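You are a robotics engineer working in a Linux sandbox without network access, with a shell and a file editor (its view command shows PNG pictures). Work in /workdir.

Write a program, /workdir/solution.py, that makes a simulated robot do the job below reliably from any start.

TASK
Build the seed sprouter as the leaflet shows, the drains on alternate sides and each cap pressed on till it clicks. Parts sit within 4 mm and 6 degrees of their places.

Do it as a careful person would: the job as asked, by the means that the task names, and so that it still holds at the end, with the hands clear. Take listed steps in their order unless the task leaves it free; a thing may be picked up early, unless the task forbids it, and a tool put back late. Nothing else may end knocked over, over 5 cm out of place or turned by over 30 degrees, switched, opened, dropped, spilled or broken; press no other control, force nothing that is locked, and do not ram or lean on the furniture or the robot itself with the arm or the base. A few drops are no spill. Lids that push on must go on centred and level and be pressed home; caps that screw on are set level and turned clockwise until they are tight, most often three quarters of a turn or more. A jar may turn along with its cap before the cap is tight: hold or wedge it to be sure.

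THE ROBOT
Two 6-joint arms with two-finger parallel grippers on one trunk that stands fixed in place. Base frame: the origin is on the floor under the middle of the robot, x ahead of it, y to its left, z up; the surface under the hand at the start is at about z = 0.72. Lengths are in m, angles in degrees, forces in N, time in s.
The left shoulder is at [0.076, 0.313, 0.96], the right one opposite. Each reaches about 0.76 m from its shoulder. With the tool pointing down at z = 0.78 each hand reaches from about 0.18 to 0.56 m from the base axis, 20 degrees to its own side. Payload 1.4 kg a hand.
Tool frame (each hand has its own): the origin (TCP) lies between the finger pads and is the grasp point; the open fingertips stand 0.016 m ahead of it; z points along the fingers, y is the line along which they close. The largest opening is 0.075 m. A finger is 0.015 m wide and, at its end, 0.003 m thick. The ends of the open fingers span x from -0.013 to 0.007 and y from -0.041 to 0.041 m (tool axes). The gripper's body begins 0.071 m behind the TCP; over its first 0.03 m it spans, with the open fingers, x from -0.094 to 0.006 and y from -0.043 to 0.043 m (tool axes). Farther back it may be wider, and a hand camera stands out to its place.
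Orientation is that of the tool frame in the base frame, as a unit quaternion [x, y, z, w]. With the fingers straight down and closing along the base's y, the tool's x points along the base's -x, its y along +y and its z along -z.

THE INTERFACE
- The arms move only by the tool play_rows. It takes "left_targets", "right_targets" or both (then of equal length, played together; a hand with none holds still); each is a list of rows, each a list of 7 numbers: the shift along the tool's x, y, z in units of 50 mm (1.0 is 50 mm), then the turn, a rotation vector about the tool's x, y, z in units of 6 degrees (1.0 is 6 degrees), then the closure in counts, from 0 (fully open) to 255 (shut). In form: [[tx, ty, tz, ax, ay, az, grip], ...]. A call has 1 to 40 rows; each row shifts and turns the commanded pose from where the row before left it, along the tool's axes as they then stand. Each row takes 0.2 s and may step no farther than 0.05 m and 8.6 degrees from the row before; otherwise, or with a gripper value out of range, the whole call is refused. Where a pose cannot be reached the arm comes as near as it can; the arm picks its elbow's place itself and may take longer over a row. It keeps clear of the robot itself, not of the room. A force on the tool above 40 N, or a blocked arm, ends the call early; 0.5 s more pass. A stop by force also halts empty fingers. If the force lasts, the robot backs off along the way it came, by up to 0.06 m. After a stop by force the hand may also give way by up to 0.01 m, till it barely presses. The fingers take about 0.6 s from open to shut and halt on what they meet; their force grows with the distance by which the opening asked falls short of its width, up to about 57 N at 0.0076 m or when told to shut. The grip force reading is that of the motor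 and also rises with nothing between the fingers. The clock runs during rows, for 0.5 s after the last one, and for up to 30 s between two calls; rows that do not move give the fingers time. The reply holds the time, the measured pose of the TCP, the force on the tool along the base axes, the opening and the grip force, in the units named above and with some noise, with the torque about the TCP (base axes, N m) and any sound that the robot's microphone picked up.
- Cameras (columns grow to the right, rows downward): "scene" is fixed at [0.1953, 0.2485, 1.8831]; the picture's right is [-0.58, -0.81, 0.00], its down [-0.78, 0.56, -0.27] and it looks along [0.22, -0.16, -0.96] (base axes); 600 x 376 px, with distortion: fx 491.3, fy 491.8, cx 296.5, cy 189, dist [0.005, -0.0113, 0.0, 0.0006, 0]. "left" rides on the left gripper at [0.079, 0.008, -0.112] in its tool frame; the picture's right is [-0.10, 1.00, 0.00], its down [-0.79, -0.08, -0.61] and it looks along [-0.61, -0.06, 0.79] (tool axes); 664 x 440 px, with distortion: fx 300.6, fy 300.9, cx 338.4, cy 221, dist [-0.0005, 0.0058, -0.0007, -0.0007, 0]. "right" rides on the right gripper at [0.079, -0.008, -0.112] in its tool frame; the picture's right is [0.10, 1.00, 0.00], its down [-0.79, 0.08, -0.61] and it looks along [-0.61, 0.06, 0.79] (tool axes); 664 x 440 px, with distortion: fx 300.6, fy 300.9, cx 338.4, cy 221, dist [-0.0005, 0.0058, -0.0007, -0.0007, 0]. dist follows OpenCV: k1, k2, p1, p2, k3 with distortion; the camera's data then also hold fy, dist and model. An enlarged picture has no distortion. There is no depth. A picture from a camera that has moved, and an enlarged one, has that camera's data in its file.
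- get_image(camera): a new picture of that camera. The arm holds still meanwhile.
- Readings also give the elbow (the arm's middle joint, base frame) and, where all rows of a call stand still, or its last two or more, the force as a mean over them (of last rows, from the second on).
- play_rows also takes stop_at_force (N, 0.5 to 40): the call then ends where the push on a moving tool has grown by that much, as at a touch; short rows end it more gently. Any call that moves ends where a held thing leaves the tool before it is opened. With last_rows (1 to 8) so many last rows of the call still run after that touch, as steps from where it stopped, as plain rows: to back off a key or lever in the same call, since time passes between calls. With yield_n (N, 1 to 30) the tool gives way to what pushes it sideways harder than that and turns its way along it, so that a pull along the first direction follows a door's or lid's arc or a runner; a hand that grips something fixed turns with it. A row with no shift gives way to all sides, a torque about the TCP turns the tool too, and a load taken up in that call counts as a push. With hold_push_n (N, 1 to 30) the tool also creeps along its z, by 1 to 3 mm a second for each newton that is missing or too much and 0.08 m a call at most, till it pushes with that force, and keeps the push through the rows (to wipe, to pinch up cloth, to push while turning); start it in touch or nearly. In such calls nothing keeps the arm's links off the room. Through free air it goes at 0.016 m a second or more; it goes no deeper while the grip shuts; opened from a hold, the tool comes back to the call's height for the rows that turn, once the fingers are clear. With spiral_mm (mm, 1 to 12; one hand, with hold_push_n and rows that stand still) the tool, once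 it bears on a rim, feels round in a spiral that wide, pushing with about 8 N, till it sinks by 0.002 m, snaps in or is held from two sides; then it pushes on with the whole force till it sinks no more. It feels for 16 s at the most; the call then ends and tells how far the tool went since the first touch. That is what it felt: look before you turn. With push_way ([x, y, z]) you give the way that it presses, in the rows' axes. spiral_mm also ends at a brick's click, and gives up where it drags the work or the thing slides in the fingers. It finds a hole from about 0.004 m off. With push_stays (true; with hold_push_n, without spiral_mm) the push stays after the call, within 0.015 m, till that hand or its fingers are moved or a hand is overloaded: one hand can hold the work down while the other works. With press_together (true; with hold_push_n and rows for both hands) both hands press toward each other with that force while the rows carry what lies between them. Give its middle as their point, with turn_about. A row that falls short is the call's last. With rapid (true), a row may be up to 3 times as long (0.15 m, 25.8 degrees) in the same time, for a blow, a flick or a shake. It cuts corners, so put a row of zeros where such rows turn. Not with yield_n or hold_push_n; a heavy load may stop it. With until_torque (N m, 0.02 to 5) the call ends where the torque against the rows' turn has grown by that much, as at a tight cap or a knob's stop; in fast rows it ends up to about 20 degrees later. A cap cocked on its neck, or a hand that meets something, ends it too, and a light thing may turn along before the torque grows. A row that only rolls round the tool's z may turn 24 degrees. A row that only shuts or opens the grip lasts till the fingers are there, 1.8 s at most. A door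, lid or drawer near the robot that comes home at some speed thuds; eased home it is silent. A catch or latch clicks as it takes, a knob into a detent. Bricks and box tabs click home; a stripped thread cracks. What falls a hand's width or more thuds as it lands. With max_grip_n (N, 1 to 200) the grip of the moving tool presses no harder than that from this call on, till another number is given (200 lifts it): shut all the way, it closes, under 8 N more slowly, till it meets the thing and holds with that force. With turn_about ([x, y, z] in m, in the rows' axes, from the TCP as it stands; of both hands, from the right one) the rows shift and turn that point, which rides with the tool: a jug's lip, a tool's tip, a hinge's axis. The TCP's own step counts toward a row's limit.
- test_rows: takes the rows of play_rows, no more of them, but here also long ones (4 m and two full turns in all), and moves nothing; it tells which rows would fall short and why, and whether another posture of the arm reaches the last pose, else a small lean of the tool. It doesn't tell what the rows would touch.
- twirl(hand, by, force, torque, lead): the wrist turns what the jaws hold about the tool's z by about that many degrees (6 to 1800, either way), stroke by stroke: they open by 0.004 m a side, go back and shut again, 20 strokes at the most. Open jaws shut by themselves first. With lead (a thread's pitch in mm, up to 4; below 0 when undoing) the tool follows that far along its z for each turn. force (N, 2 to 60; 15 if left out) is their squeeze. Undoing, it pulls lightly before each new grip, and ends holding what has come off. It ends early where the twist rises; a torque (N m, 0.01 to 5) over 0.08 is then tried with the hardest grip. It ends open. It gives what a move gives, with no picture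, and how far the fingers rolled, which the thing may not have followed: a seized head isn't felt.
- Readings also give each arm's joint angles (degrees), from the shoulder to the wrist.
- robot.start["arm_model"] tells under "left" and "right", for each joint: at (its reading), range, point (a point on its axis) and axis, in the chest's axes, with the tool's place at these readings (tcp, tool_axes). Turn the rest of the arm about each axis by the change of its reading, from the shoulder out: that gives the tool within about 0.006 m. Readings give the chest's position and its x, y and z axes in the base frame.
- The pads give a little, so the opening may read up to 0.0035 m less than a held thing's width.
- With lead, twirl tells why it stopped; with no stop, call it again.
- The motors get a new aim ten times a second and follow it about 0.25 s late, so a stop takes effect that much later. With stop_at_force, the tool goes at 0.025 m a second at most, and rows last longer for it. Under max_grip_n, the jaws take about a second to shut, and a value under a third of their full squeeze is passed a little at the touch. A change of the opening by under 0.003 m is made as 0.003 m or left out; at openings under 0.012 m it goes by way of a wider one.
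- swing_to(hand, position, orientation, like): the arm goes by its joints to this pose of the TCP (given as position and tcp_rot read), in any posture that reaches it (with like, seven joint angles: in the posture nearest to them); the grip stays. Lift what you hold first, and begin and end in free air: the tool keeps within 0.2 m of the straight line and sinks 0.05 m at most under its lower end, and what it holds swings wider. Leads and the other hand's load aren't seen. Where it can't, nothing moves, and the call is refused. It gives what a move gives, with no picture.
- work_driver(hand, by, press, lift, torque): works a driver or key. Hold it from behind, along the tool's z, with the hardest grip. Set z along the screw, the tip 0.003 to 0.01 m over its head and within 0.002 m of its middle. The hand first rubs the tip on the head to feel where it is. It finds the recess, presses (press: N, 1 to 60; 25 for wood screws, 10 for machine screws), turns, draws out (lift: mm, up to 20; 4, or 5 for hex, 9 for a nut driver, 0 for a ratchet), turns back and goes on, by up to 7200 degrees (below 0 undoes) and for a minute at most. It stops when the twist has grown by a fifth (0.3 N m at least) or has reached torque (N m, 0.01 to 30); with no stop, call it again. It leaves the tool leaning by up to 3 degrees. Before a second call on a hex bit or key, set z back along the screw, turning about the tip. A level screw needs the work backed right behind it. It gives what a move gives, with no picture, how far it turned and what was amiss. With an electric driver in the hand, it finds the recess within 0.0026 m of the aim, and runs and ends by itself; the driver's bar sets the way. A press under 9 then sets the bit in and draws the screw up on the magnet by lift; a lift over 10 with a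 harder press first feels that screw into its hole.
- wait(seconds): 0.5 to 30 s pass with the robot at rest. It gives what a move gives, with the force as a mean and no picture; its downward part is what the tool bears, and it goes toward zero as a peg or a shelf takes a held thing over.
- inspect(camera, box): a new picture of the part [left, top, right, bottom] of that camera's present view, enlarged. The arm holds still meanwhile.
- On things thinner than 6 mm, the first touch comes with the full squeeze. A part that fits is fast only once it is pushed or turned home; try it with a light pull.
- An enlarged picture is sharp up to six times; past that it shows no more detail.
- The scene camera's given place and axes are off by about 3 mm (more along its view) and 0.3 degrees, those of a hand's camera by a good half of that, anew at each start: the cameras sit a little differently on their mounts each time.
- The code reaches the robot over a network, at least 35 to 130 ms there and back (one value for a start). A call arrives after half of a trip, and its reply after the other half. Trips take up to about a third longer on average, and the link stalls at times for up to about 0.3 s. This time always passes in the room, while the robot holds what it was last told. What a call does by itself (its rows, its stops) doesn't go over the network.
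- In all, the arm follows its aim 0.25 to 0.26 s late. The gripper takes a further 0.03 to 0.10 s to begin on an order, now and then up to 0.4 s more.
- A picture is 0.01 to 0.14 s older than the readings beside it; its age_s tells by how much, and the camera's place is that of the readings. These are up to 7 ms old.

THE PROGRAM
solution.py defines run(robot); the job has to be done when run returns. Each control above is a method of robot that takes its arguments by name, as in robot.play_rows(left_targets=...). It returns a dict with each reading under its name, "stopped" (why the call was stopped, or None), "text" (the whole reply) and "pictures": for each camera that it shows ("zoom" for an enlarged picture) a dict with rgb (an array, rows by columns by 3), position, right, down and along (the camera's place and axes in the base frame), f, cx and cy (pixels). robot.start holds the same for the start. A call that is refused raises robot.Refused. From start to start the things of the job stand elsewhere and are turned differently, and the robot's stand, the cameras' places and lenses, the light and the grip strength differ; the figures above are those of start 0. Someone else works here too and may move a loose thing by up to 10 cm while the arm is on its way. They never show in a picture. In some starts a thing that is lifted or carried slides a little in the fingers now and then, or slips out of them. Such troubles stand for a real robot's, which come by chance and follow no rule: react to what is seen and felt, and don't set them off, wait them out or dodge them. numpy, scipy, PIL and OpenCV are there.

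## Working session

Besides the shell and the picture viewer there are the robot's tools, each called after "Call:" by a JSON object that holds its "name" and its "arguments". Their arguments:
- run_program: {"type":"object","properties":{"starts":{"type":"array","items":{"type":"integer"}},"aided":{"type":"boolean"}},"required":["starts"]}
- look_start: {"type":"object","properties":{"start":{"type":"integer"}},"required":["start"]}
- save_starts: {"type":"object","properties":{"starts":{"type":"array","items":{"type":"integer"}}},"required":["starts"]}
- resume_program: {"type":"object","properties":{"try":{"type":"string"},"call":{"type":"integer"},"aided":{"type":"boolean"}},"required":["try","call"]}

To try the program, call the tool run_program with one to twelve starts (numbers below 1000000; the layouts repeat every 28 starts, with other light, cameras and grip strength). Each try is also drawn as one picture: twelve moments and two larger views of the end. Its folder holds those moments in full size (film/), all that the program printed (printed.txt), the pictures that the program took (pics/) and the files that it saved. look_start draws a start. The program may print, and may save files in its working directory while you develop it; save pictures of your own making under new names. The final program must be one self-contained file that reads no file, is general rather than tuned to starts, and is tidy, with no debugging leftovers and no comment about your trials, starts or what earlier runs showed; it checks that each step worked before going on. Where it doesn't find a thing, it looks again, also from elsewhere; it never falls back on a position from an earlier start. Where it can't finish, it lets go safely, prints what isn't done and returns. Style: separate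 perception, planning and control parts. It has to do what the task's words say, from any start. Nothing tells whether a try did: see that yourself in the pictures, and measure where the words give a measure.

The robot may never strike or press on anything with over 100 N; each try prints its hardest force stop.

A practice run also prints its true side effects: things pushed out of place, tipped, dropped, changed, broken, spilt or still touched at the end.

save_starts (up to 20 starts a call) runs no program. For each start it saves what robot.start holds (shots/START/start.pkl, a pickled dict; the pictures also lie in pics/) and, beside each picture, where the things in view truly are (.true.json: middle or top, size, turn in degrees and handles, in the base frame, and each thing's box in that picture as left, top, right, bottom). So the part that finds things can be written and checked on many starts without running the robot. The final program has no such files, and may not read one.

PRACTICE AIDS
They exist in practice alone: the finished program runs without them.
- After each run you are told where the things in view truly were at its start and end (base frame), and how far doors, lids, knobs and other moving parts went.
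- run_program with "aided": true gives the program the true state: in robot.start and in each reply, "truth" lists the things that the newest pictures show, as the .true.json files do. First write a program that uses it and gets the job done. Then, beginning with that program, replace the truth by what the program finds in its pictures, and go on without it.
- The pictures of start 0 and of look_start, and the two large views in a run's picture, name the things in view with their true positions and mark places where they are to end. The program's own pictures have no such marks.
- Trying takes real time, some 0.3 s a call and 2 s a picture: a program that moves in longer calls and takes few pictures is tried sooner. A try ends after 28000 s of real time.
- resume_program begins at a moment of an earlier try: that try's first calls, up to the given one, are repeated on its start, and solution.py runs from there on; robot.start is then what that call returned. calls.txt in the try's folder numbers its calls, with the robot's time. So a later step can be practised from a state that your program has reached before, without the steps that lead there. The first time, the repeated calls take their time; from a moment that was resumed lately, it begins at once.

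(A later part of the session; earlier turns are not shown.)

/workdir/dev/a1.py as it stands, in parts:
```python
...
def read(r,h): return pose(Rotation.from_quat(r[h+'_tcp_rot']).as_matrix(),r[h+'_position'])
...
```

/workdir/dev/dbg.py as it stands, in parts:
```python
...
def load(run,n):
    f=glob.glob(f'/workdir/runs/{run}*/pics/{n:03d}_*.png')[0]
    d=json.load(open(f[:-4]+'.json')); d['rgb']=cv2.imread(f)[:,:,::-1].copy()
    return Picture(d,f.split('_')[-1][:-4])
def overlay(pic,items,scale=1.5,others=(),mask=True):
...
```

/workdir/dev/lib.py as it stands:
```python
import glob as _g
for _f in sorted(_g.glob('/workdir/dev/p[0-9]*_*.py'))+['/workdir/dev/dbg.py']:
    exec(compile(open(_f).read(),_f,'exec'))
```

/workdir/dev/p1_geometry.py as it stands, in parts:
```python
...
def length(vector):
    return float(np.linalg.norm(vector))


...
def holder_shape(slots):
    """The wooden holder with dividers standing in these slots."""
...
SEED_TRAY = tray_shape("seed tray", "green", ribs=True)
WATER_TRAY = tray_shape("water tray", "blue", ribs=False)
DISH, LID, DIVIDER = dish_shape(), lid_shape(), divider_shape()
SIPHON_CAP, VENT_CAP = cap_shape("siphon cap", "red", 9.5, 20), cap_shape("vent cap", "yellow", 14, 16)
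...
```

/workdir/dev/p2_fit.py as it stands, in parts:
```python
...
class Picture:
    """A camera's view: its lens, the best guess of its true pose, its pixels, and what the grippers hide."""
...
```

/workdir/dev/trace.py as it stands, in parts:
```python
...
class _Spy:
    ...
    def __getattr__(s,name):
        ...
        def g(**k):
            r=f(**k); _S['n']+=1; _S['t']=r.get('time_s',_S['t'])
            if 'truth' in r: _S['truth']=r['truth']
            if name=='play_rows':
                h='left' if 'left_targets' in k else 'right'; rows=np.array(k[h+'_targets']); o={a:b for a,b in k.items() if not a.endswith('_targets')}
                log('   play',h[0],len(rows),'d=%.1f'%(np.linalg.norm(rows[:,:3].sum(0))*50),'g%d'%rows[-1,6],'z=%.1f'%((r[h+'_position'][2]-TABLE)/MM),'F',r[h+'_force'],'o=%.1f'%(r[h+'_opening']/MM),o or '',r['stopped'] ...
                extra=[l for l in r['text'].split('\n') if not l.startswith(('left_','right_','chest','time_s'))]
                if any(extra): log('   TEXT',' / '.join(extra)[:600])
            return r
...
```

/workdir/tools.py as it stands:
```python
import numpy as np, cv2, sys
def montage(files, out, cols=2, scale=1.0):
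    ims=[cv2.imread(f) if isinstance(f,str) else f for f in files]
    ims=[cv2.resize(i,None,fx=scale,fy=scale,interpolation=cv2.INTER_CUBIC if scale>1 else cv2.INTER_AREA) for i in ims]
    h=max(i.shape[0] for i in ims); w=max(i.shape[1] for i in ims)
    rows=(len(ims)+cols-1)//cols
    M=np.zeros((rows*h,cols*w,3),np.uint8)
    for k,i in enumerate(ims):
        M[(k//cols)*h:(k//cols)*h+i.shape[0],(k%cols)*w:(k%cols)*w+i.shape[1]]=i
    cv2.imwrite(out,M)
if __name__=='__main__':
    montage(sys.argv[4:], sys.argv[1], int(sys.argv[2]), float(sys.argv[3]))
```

```bash
cd /workdir; grep -n -v "^ *[0-9]* *[0-9.]* *fit\| play " runs/009_start2/trace.txt | cut -c1-260 | head -90; echo; awk '/TAKE siphon/,0' runs/009_start2/trace.txt | cut -c1-230
```

```text
2:   1    1.4    TEXT left joints allow a turn about the tool's z of: [70.0, -170.0]
4:   2    2.8    TEXT right joints allow a turn about the tool's z of: [70.0, -170.0]
6:   3    5.1    TEXT right joints allow a turn about the tool's z of: [120.0, -130.0]
8:   4    6.0    TEXT right joints allow a turn about the tool's z of: [130.0, -120.0]
10:   5    9.2    TEXT left joints allow a turn about the tool's z of: [120.0, -120.0]
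17:   7    9.2 ADD seed tray (533,168,0.0 y178.3 t0.0)
22:   9    9.2 ADD lid (318,-191,0.0 y65.0 t0.0)
24:  10    9.2 ADD siphon cap (493,351,0.0 y-0.0 t0.0)
26:  11    9.2 ADD siphon cap (468,309,0.0 y-0.0 t0.0)
28:  12    9.2 ADD siphon cap (645,200,0.0 y-0.0 t0.0)
30:  13   13.1    TEXT left joints allow a turn about the tool's z of: [120.0, -120.0]
39:  16   13.1 ADD drip dish (424,-2,0.0 y0.3 t0.0)
46:  17   13.1 ADD seed tray (332,282,0.0 y-56.3 t0.0)
75:  24   13.1 ADD vent cap (669,365,0.0 y0.0 t0.0)
77:  25   13.1 ADD siphon cap (519,398,0.0 y-0.0 t0.0)
79:  26   18.7    TEXT left joints allow a turn about the tool's z of: [130.0, -120.0]
95:  32   22.6    TEXT left joints allow a turn about the tool's z of: [120.0, -120.0]
98:  35   25.6    TEXT left joints allow a turn about the tool's z of: [120.0, -120.0]
105:  37   25.6 ADD water tray (566,-74,0.0 y1.1 t0.0)
108:  39   28.8    TEXT left joints allow a turn about the tool's z of: [120.0, -120.0]
114:  44   32.9    TEXT left joints allow a turn about the tool's z of: [130.0, -120.0]
116:  45   34.2    TEXT right joints allow a turn about the tool's z of: [120.0, -120.0]
122:  50   37.4    TEXT right joints allow a turn about the tool's z of: [130.0, -120.0]
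132:  57   41.1    TEXT right joints allow a turn about the tool's z of: [120.0, -120.0]
134:  58   41.9    TEXT right joints allow a turn about the tool's z of: [120.0, -120.0]
150:  64   45.7    TEXT right joints allow a turn about the tool's z of: [120.0, -120.0]
153:  66   45.7 ADD divider holder (500,-315,0.0 y98.8 t0.0)
156:  68   48.9    TEXT right joints allow a turn about the tool's z of: [120.0, -120.0]
158:  69   49.7    TEXT right joints allow a turn about the tool's z of: [130.0, -120.0]
163:  73   49.7 SURVEY missing ['seed tray'] errors ['[-5.7 1.6 -1.8|-0.9 2.1 -0.1]', '[-3.2 0.0 -1.5|-0.2 -0.1 -1.6]']
164:      seed tray (523,180,-0.1 y178.6 t0.1)
165:      lid (319,-187,0.1 y65.0 t0.0)
166:      siphon cap (489,356,0.0 y-0.0 t0.0)
167:      siphon cap (464,314,-0.0 y-0.1 t0.0)
168:      siphon cap (642,207,-0.0 y-0.0 t0.0)
169:      drip dish (421,-2,-0.0 y0.4 t0.0)
170:      seed tray (328,284,0.1 y-56.2 t0.0)
171:      vent cap (669,371,0.0 y0.0 t0.0)
172:      siphon cap (518,402,0.0 y-0.0 t0.0)
173:      water tray (571,-64,-0.2 y1.9 t0.2)
174:      divider holder (506,-315,0.1 y99.0 t0.0)
181:  75   49.7 ADD seed tray (408,525,0.0 y-70.2 t0.0)
184:  77   49.7 TAKE seed tray (327,285,0.0 y-56.2 t0.1) left lean 0 cost 1.0 
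186:  78   52.6    TEXT left joints allow a turn about the tool's z of: [130.0, -120.0]
188:  79   54.4    TEXT left joints allow a turn about the tool's z of: [150.0, -100.0]
190:  80   55.2    TEXT left joints allow a turn about the tool's z of: [150.0, -100.0]
194:  82   56.7    TEXT left joints allow a turn about the tool's z of: [150.0, -100.0]
196:  83   57.5    TEXT left joints allow a turn about the tool's z of: [150.0, -100.0]
200:  85   58.9    TEXT left joints allow a turn about the tool's z of: [150.0, -100.0]
202:  86   59.6    TEXT left joints allow a turn about the tool's z of: [150.0, -100.0]
206:  88   60.6    TEXT left joints allow a turn about the tool's z of: [150.0, -100.0]
208:  89   61.3    TEXT left joints allow a turn about the tool's z of: [150.0, -100.0]
212:  91   62.7    TEXT left joints allow a turn about the tool's z of: [150.0, -100.0]
215:  93   64.8    TEXT left joints allow a turn about the tool's z of: [150.0, -100.0]
218:  94   64.8  held off plan [-0.9 -3.9 0.2|0.3 1.5 0.6]
219:  94   64.8 INSTALL seed tray on (420,-2,-0.1 y0.4 t0.0)
220:  94   64.8   lookout [ -72. -195.  207.]
222:  95   69.9    TEXT right joints allow a turn about the tool's z of: [160.0, -80.0]
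226:  97   73.0    TEXT left joints allow a turn about the tool's z of: [80.0, -80.0]
229:  98   73.0   bring to 35.0 from [-1.8 1.0 34.4|0.1 -0.3 -0.3]
233: 100   73.0   bring to 35.0 from [-3.5 2.3 36.1|1.8 -0.7 0.2]
235: 101   74.5    TEXT left joints allow a turn about the tool's z of: [90.0, -80.0]
237: 102   75.2    TEXT left joints allow a turn about the tool's z of: [90.0, -80.0]
241: 104   75.2   bring to 19.0 from [1.3 0.1 34.3|0.2 -0.4 0.0]
243: 105   76.5    TEXT left joints allow a turn about the tool's z of: [100.0, -80.0]
245: 106   77.2    TEXT left joints allow a turn about the tool's z of: [100.0, -80.0]
249: 108   77.2   bring to 9.0 from [-0.3 0.6 18.6|0.1 0.2 -0.2]
251: 109   78.4    TEXT left joints allow a turn about the tool's z of: [80.0, -80.0]
253: 110   79.1    TEXT left joints allow a turn about the tool's z of: [90.0, -80.0]
255: 111   79.9    TEXT left joints allow a turn about the tool's z of: [90.0, -80.0]
257: 112   80.7    TEXT left joints allow a turn about the tool's z of: [90.0, -80.0]
261: 114   80.7   bring to 3.0 from [-0.0 -0.0 9.3|0.1 0.3 -0.0]
263: 115   82.1    TEXT left joints allow a turn about the tool's z of: [80.0, -80.0]
264: 115   82.1   bring to -1.5 from [0.1 -1.0 3.5|-0.2 0.1 0.3]
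266: 116   83.1    TEXT left joints allow a turn about the tool's z of: [80.0, -80.0]
270: 118   83.1   let go at [-0.3 -0.5 4.1|-0.6 0.2 0.4]
272: 119   85.4    TEXT left joints allow a turn about the tool's z of: [80.0, -80.0]
274: 120   86.9    TEXT left joints allow a turn about the tool's z of: [90.0, -80.0]
276: 121   87.7    TEXT left joints allow a turn about the tool's z of: [90.0, -80.0]
283: 125   87.7 DONE seed tray rel [1.2 -2.7 1.8|-1.1 -0.5 0.3] at (421,-4,41.8 y-89.3 t1.2)
284: 125   87.7 TAKE divider (505,-314,0.1 y99.0 t0.0) right lean 10 cost 1.2 
286: 126   91.6    TEXT left joints allow a turn about the tool's z of: [130.0, -120.0]
288: 127   92.3    TEXT left joints allow a turn about the tool's z of: [120.0, -120.0]
290: 128   93.5    TEXT right joints allow a turn about the tool's z of: [160.0, -80.0]
292: 129   96.4    TEXT right joints allow a turn about the tool's z of: [130.0, -110.0]
294: 130   97.2    TEXT right joints allow a turn about the tool's z of: [130.0, -110.0]
297: 132   98.7    TEXT right joints allow a turn about the tool's z of: [130.0, -110.0]
299: 133   99.5    TEXT right joints allow a turn about the tool's z of: [130.0, -110.0]
301: 134  100.2    TEXT right joints allow a turn about the tool's z of: [130.0, -110.0]
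303: 135  101.0    TEXT right joints allow a turn about the tool's z of: [130.0, -110.0]

 200  145.8 TAKE siphon cap (464,316,-0.0 y-0.1 t0.0) left lean 10 cost 1.8 
 201  151.0    play r 15 d=406.4 g207 z=272.9 F [2.9, 0.6, 0.2] o=13.9  
 201  151.0    TEXT right joints allow a turn about the tool's z of: [130.0, -120.0]
 202  152.2    play l 2 d=0.0 g139 z=199.1 F [3.0, -1.1, 0.6] o=34.0  
 202  152.2    TEXT left joints allow a turn about the tool's z of: [90.0, -150.0]
 203  154.6    play l 9 d=194.1 g139 z=94.8 F [-2.5, 0.8, 0.5] o=34.0  
 203  154.6    TEXT left joints allow a turn about the tool's z of: [120.0, -120.0]
 204  155.3    play l 1 d=1.8 g139 z=93.3 F [-0.7, -0.4, 0.8] o=34.0  
 204  155.3    TEXT left joints allow a turn about the tool's z of: [120.0, -120.0]
 205  155.3      fit l x5.2 siphon cap n86 m0.83 0.00 r0.00 [-0.2 1.1 2.3|0.6 0.6 1.2] sd [3.5 3.4 3.1|1.0 1.0 28.3]
 205  155.3      fit l x5.2 siphon cap n86 m0.84 0.00 r0.00 [-0.2 1.1 2.3|0.6 0.6 0.4] sd [5.5 5.4 3.1|1.0 1.0 28.4]
 206  156.8    play l 4 d=38.1 g139 z=55.6 F [0.8, 0.4, 0.7] o=34.0  
 206  156.8    TEXT left joints allow a turn about the tool's z of: [120.0, -120.0]
 207  157.6    play l 1 d=1.4 g139 z=55.3 F [-3.1, -0.2, 0.5] o=34.0  
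 207  157.6    TEXT left joints allow a turn about the tool's z of: [120.0, -120.0]
 208  157.6      fit l x4.7 siphon cap n86 m0.89 0.00 r0.00 [-0.5 -0.1 0.2|0.3 0.3 0.3] sd [2.0 1.8 2.3|0.9 0.9 27.4]
 208  157.6      fit l x4.7 siphon cap n86 m0.89 0.00 r0.00 [-0.5 -0.1 0.3|0.3 0.3 0.2] sd [4.7 4.6 2.3|0.9 0.9 27.6]
 209  159.1    play l 3 d=29.9 g139 z=25.2 F [3.3, -0.9, -1.9] o=34.0  
 209  159.1    TEXT left joints allow a turn about the tool's z of: [120.0, -120.0]
 210  159.1      fit l x4.1 siphon cap n86 m0.88 0.00 r0.00 [-0.0 -0.5 0.2|0.1 0.2 0.3] sd [1.8 1.6 2.0|0.8 0.9 27.3]
 210  159.1      fit l x4.1 siphon cap n86 m0.88 0.00 r0.00 [-0.1 -0.6 0.2|0.1 0.3 -0.3] sd [4.6 4.5 2.0|0.8 0.9 27.5]
 211  159.9    play l 1 d=1.7 g139 z=26.3 F [-1.7, 0.1, 0.0] o=34.0  
 211  159.9    TEXT left joints allow a turn about the tool's z of: [120.0, -120.0]
 212  160.7    play l 1 d=1.1 g139 z=25.5 F [2.3, -0.2, -0.9] o=34.0  
 212  160.7    TEXT left joints allow a turn about the tool's z of: [120.0, -120.0]
 213  160.7      fit l x4.1 siphon cap n86 m0.88 0.00 r0.00 [0.2 -1.2 -0.1|0.3 0.2 0.1] sd [1.2 0.8 1.3|0.7 0.8 27.3]
 213  160.7      fit l x4.1 siphon cap n86 m0.88 0.00 r0.00 [0.2 -1.3 -0.1|0.1 0.2 -0.3] sd [4.4 4.3 1.3|0.7 0.8 27.4]
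 214  162.0    play l 2 d=0.0 g255 z=25.4 F [-0.1, 0.0, -0.2] o=17.4  
 214  162.0    TEXT left joints allow a turn about the tool's z of: [120.0, -120.0]
 215  162.0      fit l x4.8 siphon cap n57 m0.84 0.00 r0.00 [-0.2 -2.6 0.3|-0.3 0.2 -1.2] sd [2.3 2.2 1.0|1.0 1.0 27.3]
 216  164.1    play l 7 d=70.1 g255 z=93.0 F [-0.2, 0.1, -1.9] o=17.4  
 216  164.1    TEXT left joints allow a turn about the tool's z of: [120.0, -120.0]
 217  164.1      fit l x4.1 siphon cap n55 m0.91 0.00 r0.00 [0.2 -0.2 0.1|-0.6 -0.3 -0.6] sd [1.0 0.7 1.0|1.3 1.4 27.2]
 217  164.1  held off plan [0.1 -3.0 -0.1|0.5 0.1 0.6]
 217  164.1 INSTALL siphon cap on (422,-2,41.3 y-89.2 t0.7)
 218  165.3    play r 2 d=0.0 g255 z=272.6 F [1.3, 0.4, 0.8] o=0.0  
 218  165.3    TEXT right joints allow a turn about the tool's z of: [130.0, -120.0]
 218  165.3   lookout [-261. -101.  195.]
 219  170.1    play r 13 d=341.9 g255 z=214.8 F [-0.3, -0.1, 1.8] o=0.0  
 219  170.1    TEXT right joints allow a turn about the tool's z of: [110.0, -130.0]
 220  170.1      fit r x2.8 seed tray n176 m0.64 0.67 r0.39 [-0.4 -1.8 -0.3|0.7 0.1 -0.5] sd [4.7 5.8 4.8|1.2 1.1 1.2]
 220  170.1      fit r x2.8 seed tray n176 m0.55 0.58 r0.55 [3.8 0.6 -3.1|1.0 -0.4 0.7] sd [6.4 7.2 4.8|1.2 1.2 3.1]
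 221  174.6    play l 16 d=363.5 g255 z=137.5 F [-0.3, 0.1, 0.6] o=17.4  
 221  174.6    TEXT left joints allow a turn about the tool's z of: [90.0, -150.0]
 222  174.6      fit l x4.1 siphon cap n57 m0.84 0.00 r0.00 [-0.1 0.2 0.2|0.1 -0.0 -0.1] sd [0.5 0.8 1.0|1.2 1.1 26.8]
 222  174.6      fit l x4.1 siphon cap n57 m0.83 0.00 r0.00 [-0.2 0.3 0.4|0.1 -0.0 -0.0] sd [1.5 4.1 4.3|6.9 2.5 26.8]
 222  174.6   bring to 60.0 from [0.6 -0.5 62.4|0.6 -0.1 0.5]
 223  175.4    play l 1 d=2.5 g255 z=132.9 F [5.1, -5.4, -0.3] o=17.4  
 223  175.4    TEXT left joints allow a turn about the tool's z of: [90.0, -150.0]
 224  176.2    play l 1 d=2.4 g255 z=133.8 F [3.5, -3.5, -0.1] o=17.4  
 224  176.2    TEXT left joints allow a turn about the tool's z of: [90.0, -150.0]
 225  176.2      fit l x1.8 seed tray n95 m0.75 0.89 r0.70 [-1.2 0.5 2.6|0.0 -0.2 0.7] sd [4.1 4.2 3.4|1.2 1.2 1.1]
 226  176.2      fit r x6.0 siphon cap n38 m0.90 0.00 r0.00 [-0.2 -1.1 -1.5|0.2 -0.4 -1.8] sd [1.3 1.3 1.4|1.1 1.1 26.8]
 226  176.2      fit r x6.0 siphon cap n38 m0.89 0.00 r0.00 [0.1 -1.1 -1.7|-0.6 -0.6 1.5] sd [1.9 4.3 4.5|6.9 2.4 26.8]
 226  176.2   bring to 25.0 from [0.8 -1.0 55.1|0.2 0.2 -1.4]
 227  177.6    play l 3 d=30.1 g255 z=107.6 F [2.5, -2.3, 0.6] o=17.4  
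 227  177.6    TEXT left joints allow a turn about the tool's z of: [90.0, -150.0]
 228  178.4    play l 1 d=4.9 g255 z=99.6 F [-2.9, 2.8, 0.0] o=17.4  
 228  178.4    TEXT left joints allow a turn about the tool's z of: [90.0, -150.0]
 229  179.1    play l 1 d=4.5 g255 z=106.1 F [-4.8, 4.4, -0.2] o=17.4  
 229  179.1    TEXT left joints allow a turn about the tool's z of: [90.0, -150.0]
 230  179.9    play l 1 d=3.1 g255 z=101.4 F [3.7, -5.4, -0.9] o=17.4  
 230  179.9    TEXT left joints allow a turn about the tool's z of: [90.0, -150.0]
 231  179.9      fit l x1.5 seed tray n96 m0.83 0.00 r0.63 [-2.4 -2.2 0.5|0.2 -0.1 -0.1] sd [2.2 2.2 2.1|0.8 0.8 0.8]
 232  179.9      fit r x6.0 siphon cap n35 m0.90 0.00 r0.00 [-0.1 -0.6 0.1|-0.1 -0.1 -0.1] sd [1.3 1.0 1.1|1.0 1.1 26.8]
 232  179.9      fit r x6.0 siphon cap n35 m0.90 0.00 r0.00 [-0.2 -0.7 0.2|-0.3 -0.3 0.2] sd [1.9 4.2 4.4|6.8 2.6 26.8]
 232  179.9   bring to 25.0 from [-0.1 3.9 22.8|0.3 0.2 0.4]
 233  180.9    play l 1 d=4.4 g255 z=104.6 F [-1.8, 2.0, -1.3] o=17.4  
 233  180.9    TEXT left joints allow a turn about the tool's z of: [90.0, -150.0]
 234  181.7    play l 1 d=1.4 g255 z=105.6 F [-3.9, 4.0, 0.4] o=17.4  
 234  181.7    TEXT left joints allow a turn about the tool's z of: [90.0, -150.0]
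 235  182.4    play l 1 d=2.4 g255 z=103.3 F [1.7, -2.2, 1.1] o=17.4  
 235  182.4    TEXT left joints allow a turn about the tool's z of: [90.0, -150.0]
 236  183.2    play l 1 d=1.1 g255 z=104.3 F [0.0, 1.3, 0.7] o=17.4  
 236  183.2    TEXT left joints allow a turn about the tool's z of: [90.0, -150.0]
 237  183.2      fit l x1.5 seed tray n97 m0.79 0.72 r0.62 [-0.5 0.1 -0.7|0.1 -0.1 0.1] sd [1.2 1.2 1.2|0.5 0.6 0.5]
 238  183.2      fit r x6.0 siphon cap n36 m0.89 0.00 r0.00 [-0.2 -0.0 0.3|-0.2 -0.1 0.1] sd [1.3 1.0 1.1|1.0 1.1 26.8]
 238  183.2      fit r x6.0 siphon cap n36 m0.87 0.00 r0.00 [-0.2 -0.2 0.3|-1.2 -0.6 1.2] sd [1.9 4.2 4.4|6.8 2.5 26.8]
 238  183.2   bring to 15.0 from [-0.6 -1.3 26.5|-0.0 0.1 -0.1]
 239  184.4    play l 2 d=11.6 g255 z=93.9 F [1.8, -2.0, 0.9] o=17.4  
 239  184.4    TEXT left joints allow a turn about the tool's z of: [90.0, -150.0]
 240  185.1    play l 1 d=1.1 g255 z=92.3 F [-1.1, 0.3, 1.8] o=17.4  
 240  185.1    TEXT left joints allow a turn about the tool's z of: [90.0, -150.0]
 241  185.9    play l 1 d=1.1 g255 z=89.3 F [3.6, -2.8, 0.4] o=17.4  
 241  185.9    TEXT left joints allow a turn about the tool's z of: [90.0, -150.0]
 242  186.6    play l 1 d=3.8 g255 z=93.7 F [2.7, -3.8, -0.9] o=17.4  
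 242  186.6    TEXT left joints allow a turn about the tool's z of: [90.0, -150.0]
 243  186.6      fit l x1.4 seed tray n93 m0.82 0.00 r0.56 [0.3 0.6 0.7|0.0 0.0 0.1] sd [1.5 1.5 1.4|0.6 0.6 0.6]
 244  186.6      fit r x6.0 siphon cap n36 m0.93 0.00 r0.00 [-0.4 -0.1 -0.5|0.0 -0.1 -0.4] sd [1.3 1.1 1.1|1.0 1.1 26.8]
 244  186.6   bring to 15.0 from [-0.1 -0.8 15.2|-0.0 -0.1 -0.2]
 245  187.6    play l 1 d=0.8 g255 z=93.0 F [3.2, -2.8, 0.4] o=17.4  
 245  187.6    TEXT left joints allow a turn about the tool's z of: [90.0, -150.0]
 246  188.6    play l 1 d=0.8 g255 z=94.5 F [-3.9, 4.2, 0.3] o=17.4  
 246  188.6    TEXT left joints allow a turn about the tool's z of: [90.0, -150.0]
 247  189.3    play l 1 d=1.2 g255 z=94.6 F [-2.6, 2.9, 0.9] o=17.4  
 247  189.3    TEXT left joints allow a turn about the tool's z of: [90.0, -150.0]
 248  190.1    play l 1 d=1.6 g255 z=94.2 F [-4.4, 4.2, 0.0] o=17.4  
 248  190.1    TEXT left joints allow a turn about the tool's z of: [90.0, -150.0]
 249  190.1      fit l x1.4 seed tray n94 m0.84 0.00 r0.55 [0.1 0.6 -0.9|0.1 0.1 0.1] sd [1.1 1.1 1.0|0.5 0.6 0.5]
 250  190.1      fit r x6.0 siphon cap n35 m0.89 0.00 r0.00 [0.3 0.0 0.3|0.0 -0.2 -0.1] sd [1.3 1.0 1.1|1.0 1.0 26.8]
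 250  190.1      fit r x6.0 siphon cap n34 m0.93 0.00 r0.00 [0.1 -0.1 0.4|0.0 -0.3 -0.2] sd [2.0 4.2 4.4|6.8 2.6 26.8]
 250  190.1   bring to 15.0 from [-0.3 -0.8 16.2|0.0 0.0 -0.1]
 251  191.1    play l 1 d=1.5 g255 z=93.2 F [-2.9, 3.8, 0.0] o=17.4  
 251  191.1    TEXT left joints allow a turn about the tool's z of: [90.0, -150.0]
 252  191.8    play l 1 d=0.7 g255 z=92.7 F [-3.3, 2.9, 0.1] o=17.4  
 252  191.8    TEXT left joints allow a turn about the tool's z of: [90.0, -150.0]
 253  191.8      fit l x1.4 seed tray n93 m0.82 0.00 r0.55 [0.2 0.4 0.1|0.1 0.0 0.1] sd [0.8 0.8 0.8|0.4 0.5 0.4]
 254  191.8      fit r x6.0 siphon cap n35 m0.93 0.00 r0.00 [0.0 -0.1 0.0|0.1 -0.1 -0.2] sd [1.3 1.0 1.1|1.0 1.0 26.8]
 254  191.8   bring to 15.0 from [-0.2 -0.7 15.0|0.1 0.1 -0.2]
 255  192.9    play l 1 d=0.8 g255 z=90.8 F [4.9, -5.6, 0.5] o=17.4  
 255  192.9    TEXT left joints allow a turn about the tool's z of: [90.0, -150.0]
 256  193.7    play l 1 d=2.0 g255 z=92.5 F [1.8, -1.3, -1.6] o=17.4  
 256  193.7    TEXT left joints allow a turn about the tool's z of: [90.0, -150.0]
 257  194.5    play l 1 d=0.4 g255 z=91.0 F [3.7, -2.6, -0.2] o=17.4  
 257  194.5    TEXT left joints allow a turn about the tool's z of: [90.0, -150.0]
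 258  195.2    play l 1 d=1.9 g255 z=92.5 F [-1.0, 0.6, -1.0] o=17.4  
 258  195.2    TEXT left joints allow a turn about the tool's z of: [90.0, -150.0]
 259  195.2      fit l x1.4 seed tray n93 m0.84 0.00 r0.52 [0.5 0.0 0.9|-0.1 -0.0 0.1] sd [1.0 1.0 1.0|0.5 0.5 0.4]
 260  195.2      fit r x6.0 siphon cap n35 m0.91 0.00 r0.00 [-0.0 -0.1 -0.2|0.1 -0.1 -0.2] sd [1.4 1.0 1.2|1.0 1.0 26.8]
 260  195.2   bring to 9.0 from [-0.4 0.2 14.2|-0.1 0.1 0.2]
 261  196.5    play l 2 d=5.2 g255 z=91.0 F [1.5, -1.5, -0.1] o=17.4  
 261  196.5    TEXT left joints allow a turn about the tool's z of: [90.0, -150.0]
 262  214.5    play l 10 d=0.0 g255 z=79.0 F [-4.2, 3.5, 8.3] o=17.4 {'hold_push_n': 25, 'push_way': [0.1919896640689598, -0.012537124879158217, 0.9813168649271511], 'spiral_mm': 3} 
 262  214.5    TEXT left joints allow a turn about the tool's z of: [90.0, -150.0] / the left tool went since the first touch: [0.0005, 0.0, 0.0001]
 263  214.5      fit r x6.0 siphon cap n36 m0.74 0.00 r0.00 [-0.6 0.9 0.4|0.1 -0.0 -0.2] sd [1.6 1.3 1.4|1.0 1.0 26.8]
 263  214.5      fit r x6.0 siphon cap n34 m0.79 0.00 r0.00 [-0.7 1.0 0.5|1.4 0.4 -0.9] sd [2.2 4.2 4.5|6.8 2.7 26.8]
 264  214.5      fit l x1.2 seed tray n93 m0.83 0.00 r0.54 [-0.8 -0.0 -1.9|0.2 0.2 0.0] sd [1.0 0.8 0.9|0.5 0.5 0.4]
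 264  214.5   let go at [0.2 1.1 2.2|0.2 0.6 0.5]
 265  215.9    play l 2 d=0.0 g163 z=75.2 F [-2.5, 2.2, 3.2] o=27.5  
 265  215.9    TEXT left joints allow a turn about the tool's z of: [90.0, -150.0]
 266  217.7    play l 6 d=60.0 g163 z=128.6 F [1.8, -1.5, -1.0] o=27.5  
 266  217.7    TEXT left joints allow a turn about the tool's z of: [90.0, -150.0]
 267  218.4    play l 1 d=6.7 g163 z=135.0 F [-0.1, -0.4, -1.4] o=27.5  
 267  218.4    TEXT left joints allow a turn about the tool's z of: [90.0, -150.0]
 268  218.4      fit r x2.9 seed tray n166 m0.70 0.84 r0.39 [1.5 -0.2 1.6|0.1 -0.3 0.0] sd [1.4 1.2 1.2|0.5 0.4 0.5]
 268  218.4      fit r x2.9 seed tray n166 m0.68 0.91 r0.41 [1.7 -0.2 1.5|0.2 -0.3 0.0] sd [4.5 4.4 1.2|0.5 0.4 2.9]
 269  218.4      fit l x1.9 seed tray n102 m0.78 0.00 r0.59 [-0.6 -0.7 2.1|0.2 -0.2 0.1] sd [2.5 2.5 2.2|0.8 0.8 0.8]
 270  218.4      fit r x6.0 siphon cap n87 m0.93 0.00 r0.00 [0.1 -0.0 0.8|-0.4 -0.4 -0.3] sd [1.7 1.6 1.7|1.7 1.7 26.8]
 271  218.4      fit l x5.8 siphon cap n86 m0.84 0.00 r0.00 [-0.6 0.4 0.5|0.1 -0.2 0.1] sd [1.3 0.8 1.1|1.1 1.3 26.7]
 271  218.4      fit l x5.8 siphon cap n86 m0.91 0.00 r0.00 [-0.7 1.3 2.4|-0.3 -0.4 0.1] sd [3.1 3.0 3.0|3.0 3.1 26.8]
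 271  218.4 DONE siphon cap rel [-0.1 1.2 2.6|0.1 0.2 -1.7] at (422,-35,53.4 y-75.8 t0.4)
 272  222.7    play l 16 d=460.7 g163 z=271.9 F [2.3, -0.4, 1.2] o=27.5  
 272  222.7    TEXT left joints allow a turn about the tool's z of: [130.0, -120.0]
 273  225.9    play r 13 d=342.1 g255 z=269.1 F [-0.9, 1.0, -1.5] o=0.0  
 273  225.9    TEXT right joints allow a turn about the tool's z of: [130.0, -120.0]
 274  226.7    play r 1 d=3.5 g255 z=272.3 F [-3.1, 0.0, -1.9] o=0.0  
 274  226.7    TEXT right joints allow a turn about the tool's z of: [130.0, -120.0]
 274  226.7 END cpu 32
```

```bash
cd /workdir; sed -i "s/if not l.startswith(('left_','right_','chest','time_s'))/if not l.startswith(('left_','right_','chest','time_s')) and 'joints allow' not in l/" dev/trace.py; cat > dev/fits.py <<'E'
import zlib
BY={s.name:s for s in (SEED_TRAY,WATER_TRAY,DISH,LID,DIVIDER,SIPHON_CAP,VENT_CAP)}
def shp(n,slots): return holder_shape(tuple(slots)) if slots is not None else BY[n]
class Rec: pass
def records(run):
    d=glob.glob(f'/workdir/runs/{run}*')[0]; out=[]; cache={}
    for n,cam,P,hid,name,slots,guess,doubt,frame,others in pickle.loads(zlib.decompress(open(d+'/fits.bin','rb').read())):
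        r=Rec(); r.n,r.cam,r.P,r.hid,r.shape,r.guess,r.doubt,r.frame,r.dir=n,cam,P,hid,shp(name,slots),guess,doubt,frame,d
        r.others=[(shp(a,b),F) for a,b,F in others]; out.append(r)
    return out
def picture_of(r):
    for n in range(r.n,0,-1):
        for f in glob.glob(f'{r.dir}/pics/{n:03d}_*.png'):
            d=json.load(open(f[:-4]+'.json')); d['rgb']=cv2.imread(f)[:,:,::-1].copy(); p=Picture(d,r.cam)
            if length(p.read_pose[:3,3]-r.P[:3,3])<0.05 and (n==r.n or 'zoom' not in f):
                p.pose=r.P; p.hidden=np.unpackbits(r.hid).reshape(p.hidden.shape); return p
def label(im,t): cv2.putText(im,t,(4,18),0,0.6,(0,0,0),3); cv2.putText(im,t,(4,18),0,0.6,(255,255,255),1); return im
E
cat > dev/show.py <<'E'
from lib import *
# show.py run scale cols n n n..
R=records(sys.argv[1]); ims=[]
for n in sys.argv[4:]:
    k=int(n.split(':')[1]) if ':' in n else 0
    r=[r for r in R if r.n==int(n.split(':')[0])][k]; p=picture_of(r)
    ims.append(label(overlay(p,[(r.shape,r.frame)],float(sys.argv[2]),r.others),'%s %s'%(n,r.cam)))
montage(ims,'/workdir/tmp/a.png',int(sys.argv[3]))
E
sed -i "s#+\['/workdir/dev/dbg.py'\]#+['/workdir/dev/dbg.py','/workdir/dev/fits.py']#" dev/lib.py; grep -v TEXT runs/009_start2/trace.txt | awk '$1>=94 && $1<=125' | cut -c1-170; cd dev; python3 show.py 009_start2 1.0 3 96 100 113 117 122 123 124 220 220:1
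```

```text
  94   64.8      fit l x1.4 seed tray n106 m0.62 0.34 r0.76 [-0.0 -0.2 0.4|-0.4 0.2 -0.0] sd [0.7 0.7 0.7|1.1 1.1 1.1]
  94   64.8      fit l x1.4 seed tray n105 m0.67 0.37 r0.70 [-0.6 -0.4 1.3|0.4 -1.2 0.6] sd [3.6 2.5 4.3|4.2 6.0 1.4]
  94   64.8  held off plan [-0.9 -3.9 0.2|0.3 1.5 0.6]
  94   64.8 INSTALL seed tray on (420,-2,-0.1 y0.4 t0.0)
  94   64.8   lookout [ -72. -195.  207.]
  95   69.9    play r 16 d=305.4 g255 z=194.9 F [-1.2, -1.2, 0.9] o=0.0  
  96   69.9      fit r x2.7 drip dish n176 m0.79 0.59 r0.00 [2.0 3.4 0.9|0.7 -0.3 -0.3] sd [7.7 6.7 4.2|1.4 1.4 1.2]
  96   69.9      fit r x2.7 drip dish n176 m0.79 0.58 r0.00 [2.0 3.4 0.9|0.7 -0.3 -0.3] sd [8.8 7.9 4.2|1.4 1.4 3.1]
  97   73.0    play l 11 d=317.7 g255 z=112.4 F [-3.3, 2.0, -0.8] o=2.3  
  98   73.0      fit l x1.4 seed tray n106 m0.70 0.35 r0.73 [0.1 -0.2 -0.0|-0.2 0.1 0.0] sd [0.5 0.5 0.6|0.5 0.4 0.4]
  98   73.0      fit l x1.4 seed tray n106 m0.69 0.35 r0.74 [0.0 -0.2 -0.0|-0.2 0.0 0.1] sd [4.3 0.9 4.3|1.1 7.1 1.1]
  98   73.0   bring to 35.0 from [-1.8 1.0 34.4|0.1 -0.3 -0.3]
  99   73.0      fit l x2.2 drip dish n60 m0.68 0.67 r0.00 [-1.3 -0.2 0.3|-0.2 -1.1 0.3] sd [4.6 4.5 3.7|1.2 1.2 1.1]
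 100   73.0      fit r x2.4 seed tray n160 m0.47 0.30 r0.34 [-0.9 0.5 -2.6|-0.1 -0.6 -0.5] sd [0.9 1.0 2.7|0.9 0.7 0.5]
 100   73.0      fit r x2.4 seed tray n156 m0.60 0.60 r0.59 [-4.1 2.7 0.6|1.9 -1.3 0.8] sd [4.3 1.3 5.1|1.3 7.1 1.1]
 100   73.0   bring to 35.0 from [-3.5 2.3 36.1|1.8 -0.7 0.2]
 101   74.5    play l 2 d=5.5 g255 z=108.7 F [-3.3, 1.3, -1.7] o=2.3  
 102   75.2    play l 1 d=2.3 g255 z=108.9 F [-3.8, 1.0, -0.3] o=2.3  
 103   75.2      fit l x2.3 drip dish n74 m0.95 0.40 r0.00 [0.5 -0.9 0.3|0.1 0.1 -0.1] sd [1.4 1.4 2.4|0.7 0.7 0.5]
 104   75.2      fit r x2.4 seed tray n160 m0.62 0.72 r0.59 [1.2 0.7 -0.4|0.3 -0.1 0.2] sd [0.8 0.8 1.3|0.5 0.5 0.5]
 104   75.2      fit r x2.4 seed tray n160 m0.58 0.71 r0.58 [1.3 1.8 -1.2|0.4 -0.2 0.0] sd [4.3 1.1 4.4|1.1 7.1 1.1]
 104   75.2   bring to 19.0 from [1.3 0.1 34.3|0.2 -0.4 0.0]
 105   76.5    play l 2 d=15.6 g255 z=95.0 F [-0.4, 0.7, 0.8] o=2.3  
 106   77.2    play l 1 d=1.8 g255 z=93.5 F [0.9, -0.2, 0.7] o=2.3  
 107   77.2      fit l x2.1 drip dish n35 m0.76 0.55 r0.00 [1.6 -1.1 0.4|-0.2 0.0 0.2] sd [1.4 1.4 2.4|0.6 0.6 0.5]
 108   77.2      fit r x2.3 seed tray n162 m0.64 0.60 r0.61 [0.8 -0.9 0.2|0.1 -0.1 -0.0] sd [0.7 0.8 1.3|0.5 0.5 0.4]
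 108   77.2      fit r x2.3 seed tray n162 m0.59 0.41 r0.60 [1.1 0.8 -1.3|0.4 -0.5 -0.3] sd [4.3 1.1 4.4|1.1 7.1 1.1]
 108   77.2   bring to 9.0 from [-0.3 0.6 18.6|0.1 0.2 -0.2]
 109   78.4    play l 1 d=9.8 g255 z=81.7 F [-1.4, -1.0, -0.5] o=2.3  
 110   79.1    play l 1 d=2.0 g255 z=84.1 F [-2.7, 1.6, -1.4] o=2.3  
 111   79.9    play l 1 d=1.6 g255 z=84.0 F [1.5, -1.1, -0.3] o=2.3  
 112   80.7    play l 1 d=0.6 g255 z=83.9 F [1.3, -0.3, -1.6] o=2.3  
 113   80.7      fit l x2.0 drip dish n34 m0.87 0.55 r0.00 [0.5 -0.1 0.1|-0.3 -0.1 -0.1] sd [1.5 1.5 2.5|0.6 0.6 0.5]
 114   80.7      fit r x2.3 seed tray n162 m0.62 0.55 r0.59 [0.9 -0.7 0.2|-0.1 -0.0 -0.0] sd [0.7 0.8 1.4|0.5 0.5 0.4]
 114   80.7      fit r x2.3 seed tray n162 m0.58 0.40 r0.57 [1.3 1.5 -2.0|0.1 -0.4 -0.2] sd [4.3 1.0 4.5|1.1 7.1 1.1]
 114   80.7   bring to 3.0 from [-0.0 -0.0 9.3|0.1 0.3 -0.0]
 115   82.1    play l 3 d=6.3 g255 z=77.9 F [4.6, -3.2, 2.5] o=2.3  
 115   82.1   bring to -1.5 from [0.1 -1.0 3.5|-0.2 0.1 0.3]
 116   83.1    play l 2 d=4.9 g255 z=76.6 F [2.2, -0.2, 8.8] o=2.3  
 117   83.1      fit r x2.4 seed tray n162 m0.63 0.67 r0.56 [1.6 0.4 2.2|-0.4 0.1 0.2] sd [1.3 1.3 1.3|0.5 0.5 0.5]
 117   83.1      fit r x2.4 seed tray n162 m0.64 0.61 r0.49 [2.0 3.5 -0.8|0.0 -0.1 0.1] sd [4.4 1.5 4.4|1.1 7.1 1.1]
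 118   83.1      fit l x2.0 drip dish n11 m0.96 0.26 r0.00 [0.7 -0.2 0.0|-0.0 -0.1 0.2] sd [0.8 0.9 2.2|0.5 0.5 0.4]
 118   83.1   let go at [-0.3 -0.5 4.1|-0.6 0.2 0.4]
 119   85.4    play l 2 d=0.0 g207 z=78.0 F [0.7, 0.9, 0.3] o=14.5  
 120   86.9    play l 5 d=45.1 g207 z=114.0 F [1.0, 0.0, -1.3] o=14.5  
 121   87.7    play l 1 d=9.5 g207 z=123.6 F [3.5, -1.1, -1.5] o=14.5  
 122   87.7      fit r x3.2 drip dish n38 m0.91 0.95 r0.00 [-0.1 0.6 0.3|0.0 0.0 0.2] sd [0.9 1.0 0.8|0.4 0.4 0.4]
 123   87.7      fit l x2.0 drip dish n44 m0.98 0.64 r0.00 [-0.9 -0.3 0.2|0.0 0.8 0.4] sd [2.5 2.5 2.7|0.8 0.7 0.7]
 124   87.7      fit r x2.4 seed tray n176 m0.53 0.53 r0.74 [0.4 0.4 -2.1|0.2 -0.1 -0.2] sd [1.6 1.6 1.6|1.5 1.5 1.5]
 124   87.7      fit r x2.4 seed tray n176 m0.63 0.43 r0.54 [0.7 3.0 -4.9|1.7 -0.1 0.2] sd [3.2 3.3 3.2|3.2 3.2 3.2]
 125   87.7      fit l x1.7 seed tray n150 m0.58 0.33 r0.25 [0.2 2.6 2.6|-0.1 -0.1 -0.2] sd [0.8 1.1 2.8|0.7 0.7 0.5]
 125   87.7      fit l x1.7 seed tray n157 m0.69 0.31 r0.79 [0.8 -4.9 4.0|-2.4 -0.6 -0.2] sd [3.0 3.0 4.0|2.9 2.9 2.9]
 125   87.7 DONE seed tray rel [1.2 -2.7 1.8|-1.1 -0.5 0.3] at (421,-4,41.8 y-89.3 t1.2)
 125   87.7 TAKE divider (505,-314,0.1 y99.0 t0.0) right lean 10 cost 1.2 Traceback (most recent call last):
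  File "/workdir/dev/show.py", line 7, in <module>
    ims.append(label(overlay(p,[(r.shape,r.frame)],float(sys.argv[2]),r.others),'%s %s'%(n,r.cam)))
                     ~~~~~~~^^^^^^^^^^^^^^^^^^^^^^^^^^^^^^^^^^^^^^^^^^^^^^^^^^^
  File "/workdir/dev/dbg.py", line 7, in overlay
    im=pic.rgb[:,:,::-1].copy()
       ^^^^^^^
AttributeError: 'NoneType' object has no attribute 'rgb'
```

View /workdir/tmp/a.png

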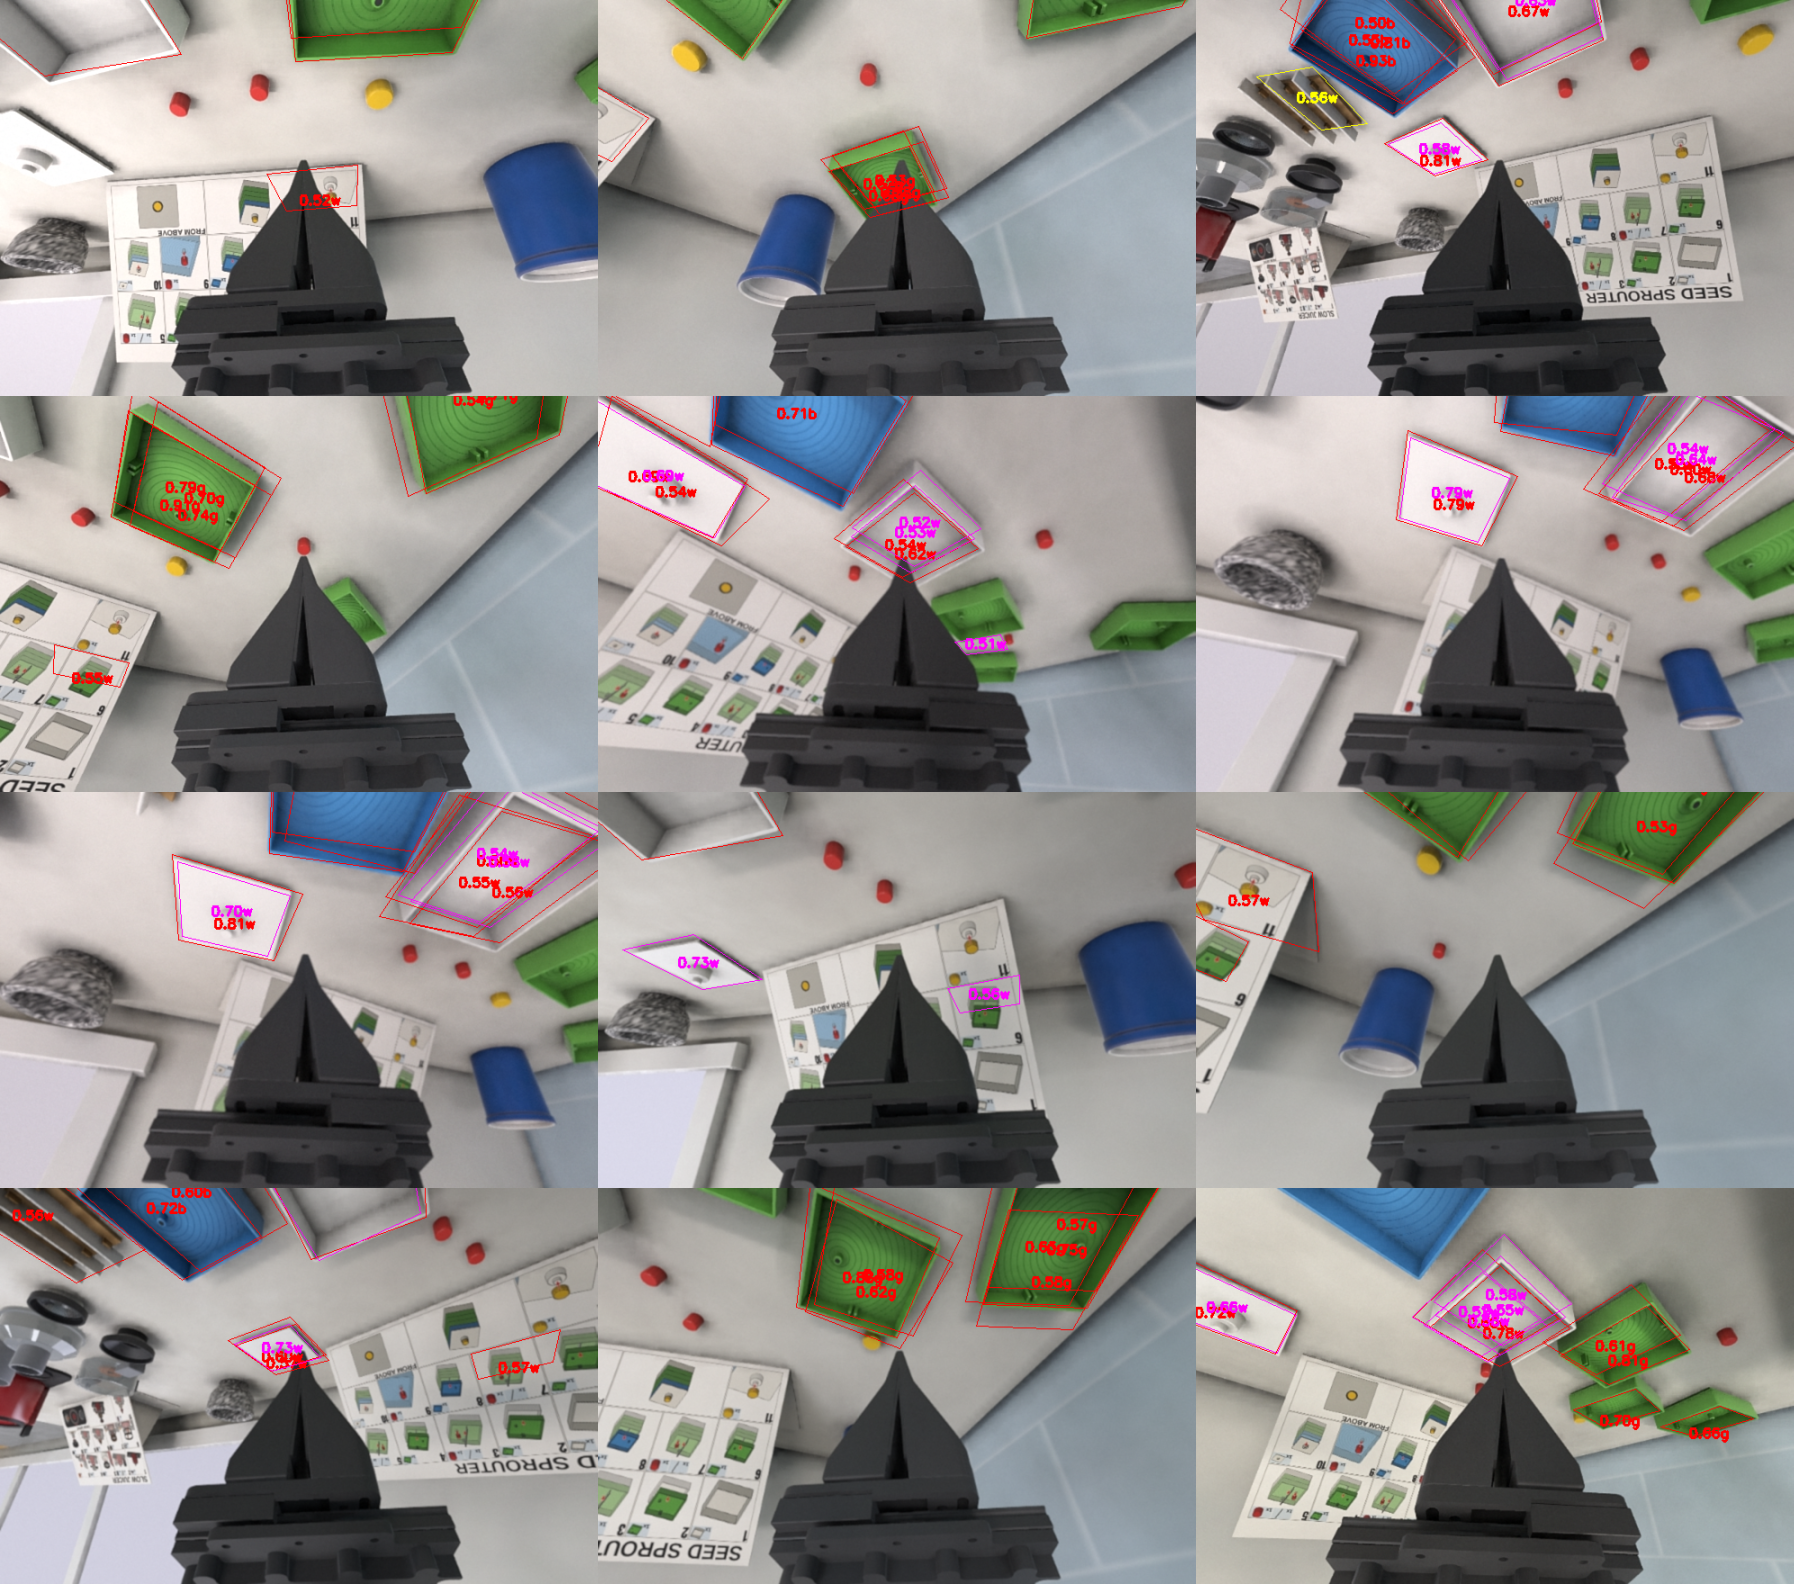

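```bash
cd /workdir; rm tmp/a.png; ls runs/009_start2/pics | grep png | tr '\n' ' ' | cut -c1-700; echo; sed -n '1,14p;94,100p' runs/009_start2/calls.txt | cut -c1-150; cat runs/009_start2/pics/$(ls runs/009_start2/pics | grep json | tail -1) | cut -c1-600
```

```text
000_left.png 000_right.png 000_scene.png 007_left.png 008_zoom.png 010_zoom.png 011_zoom.png 012_zoom.png 013_zoom.png 014_zoom.png 016_left.png 017_zoom.png 018_zoom.png 019_zoom.png 020_zoom.png 021_zoom.png 022_zoom.png 024_zoom.png 025_zoom.png 026_zoom.png 027_zoom.png 028_zoom.png 030_left.png 031_zoom.png 032_zoom.png 033_zoom.png 034_zoom.png 037_left.png 038_zoom.png 040_left.png 041_zoom.png 042_zoom.png 045_left.png 046_zoom.png 047_zoom.png 048_zoom.png 052_right.png 053_zoom.png 054_zoom.png 055_zoom.png 057_right.png 058_zoom.png 059_zoom.png 060_zoom.png 061_zoom.png 062_zoom.png 066_right.png 067_zoom.png 068_zoom.png 069_zoom.png 070_zoom.png 072_right.png 073_zoom.png 075_z

1 1.4 s play_rows
2 2.8 s play_rows
3 5.1 s play_rows
4 6.0 s play_rows
5 9.2 s play_rows
6 9.2 s get_image
7 10.5 s inspect
8 10.8 s inspect
9 10.9 s inspect
10 11.1 s inspect
11 11.2 s inspect
12 11.2 s inspect
13 13.1 s play_rows
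14 13.1 s get_image
94 64.9 s inspect
95 69.9 s play_rows
96 70.0 s inspect
97 73.0 s play_rows
98 73.0 s inspect
99 73.2 s inspect
100 73.3 s inspect
{"position": [0.3964, 0.0558, 0.9487], "right": [0.9728, 0.2266, 0.0475], "down": [0.1105, -0.6349, 0.7647], "along": [0.2034, -0.7387, -0.6427], "f": 1736.1, "cx": 388.8, "cy": 750.6, "age_s": 0.026}
```

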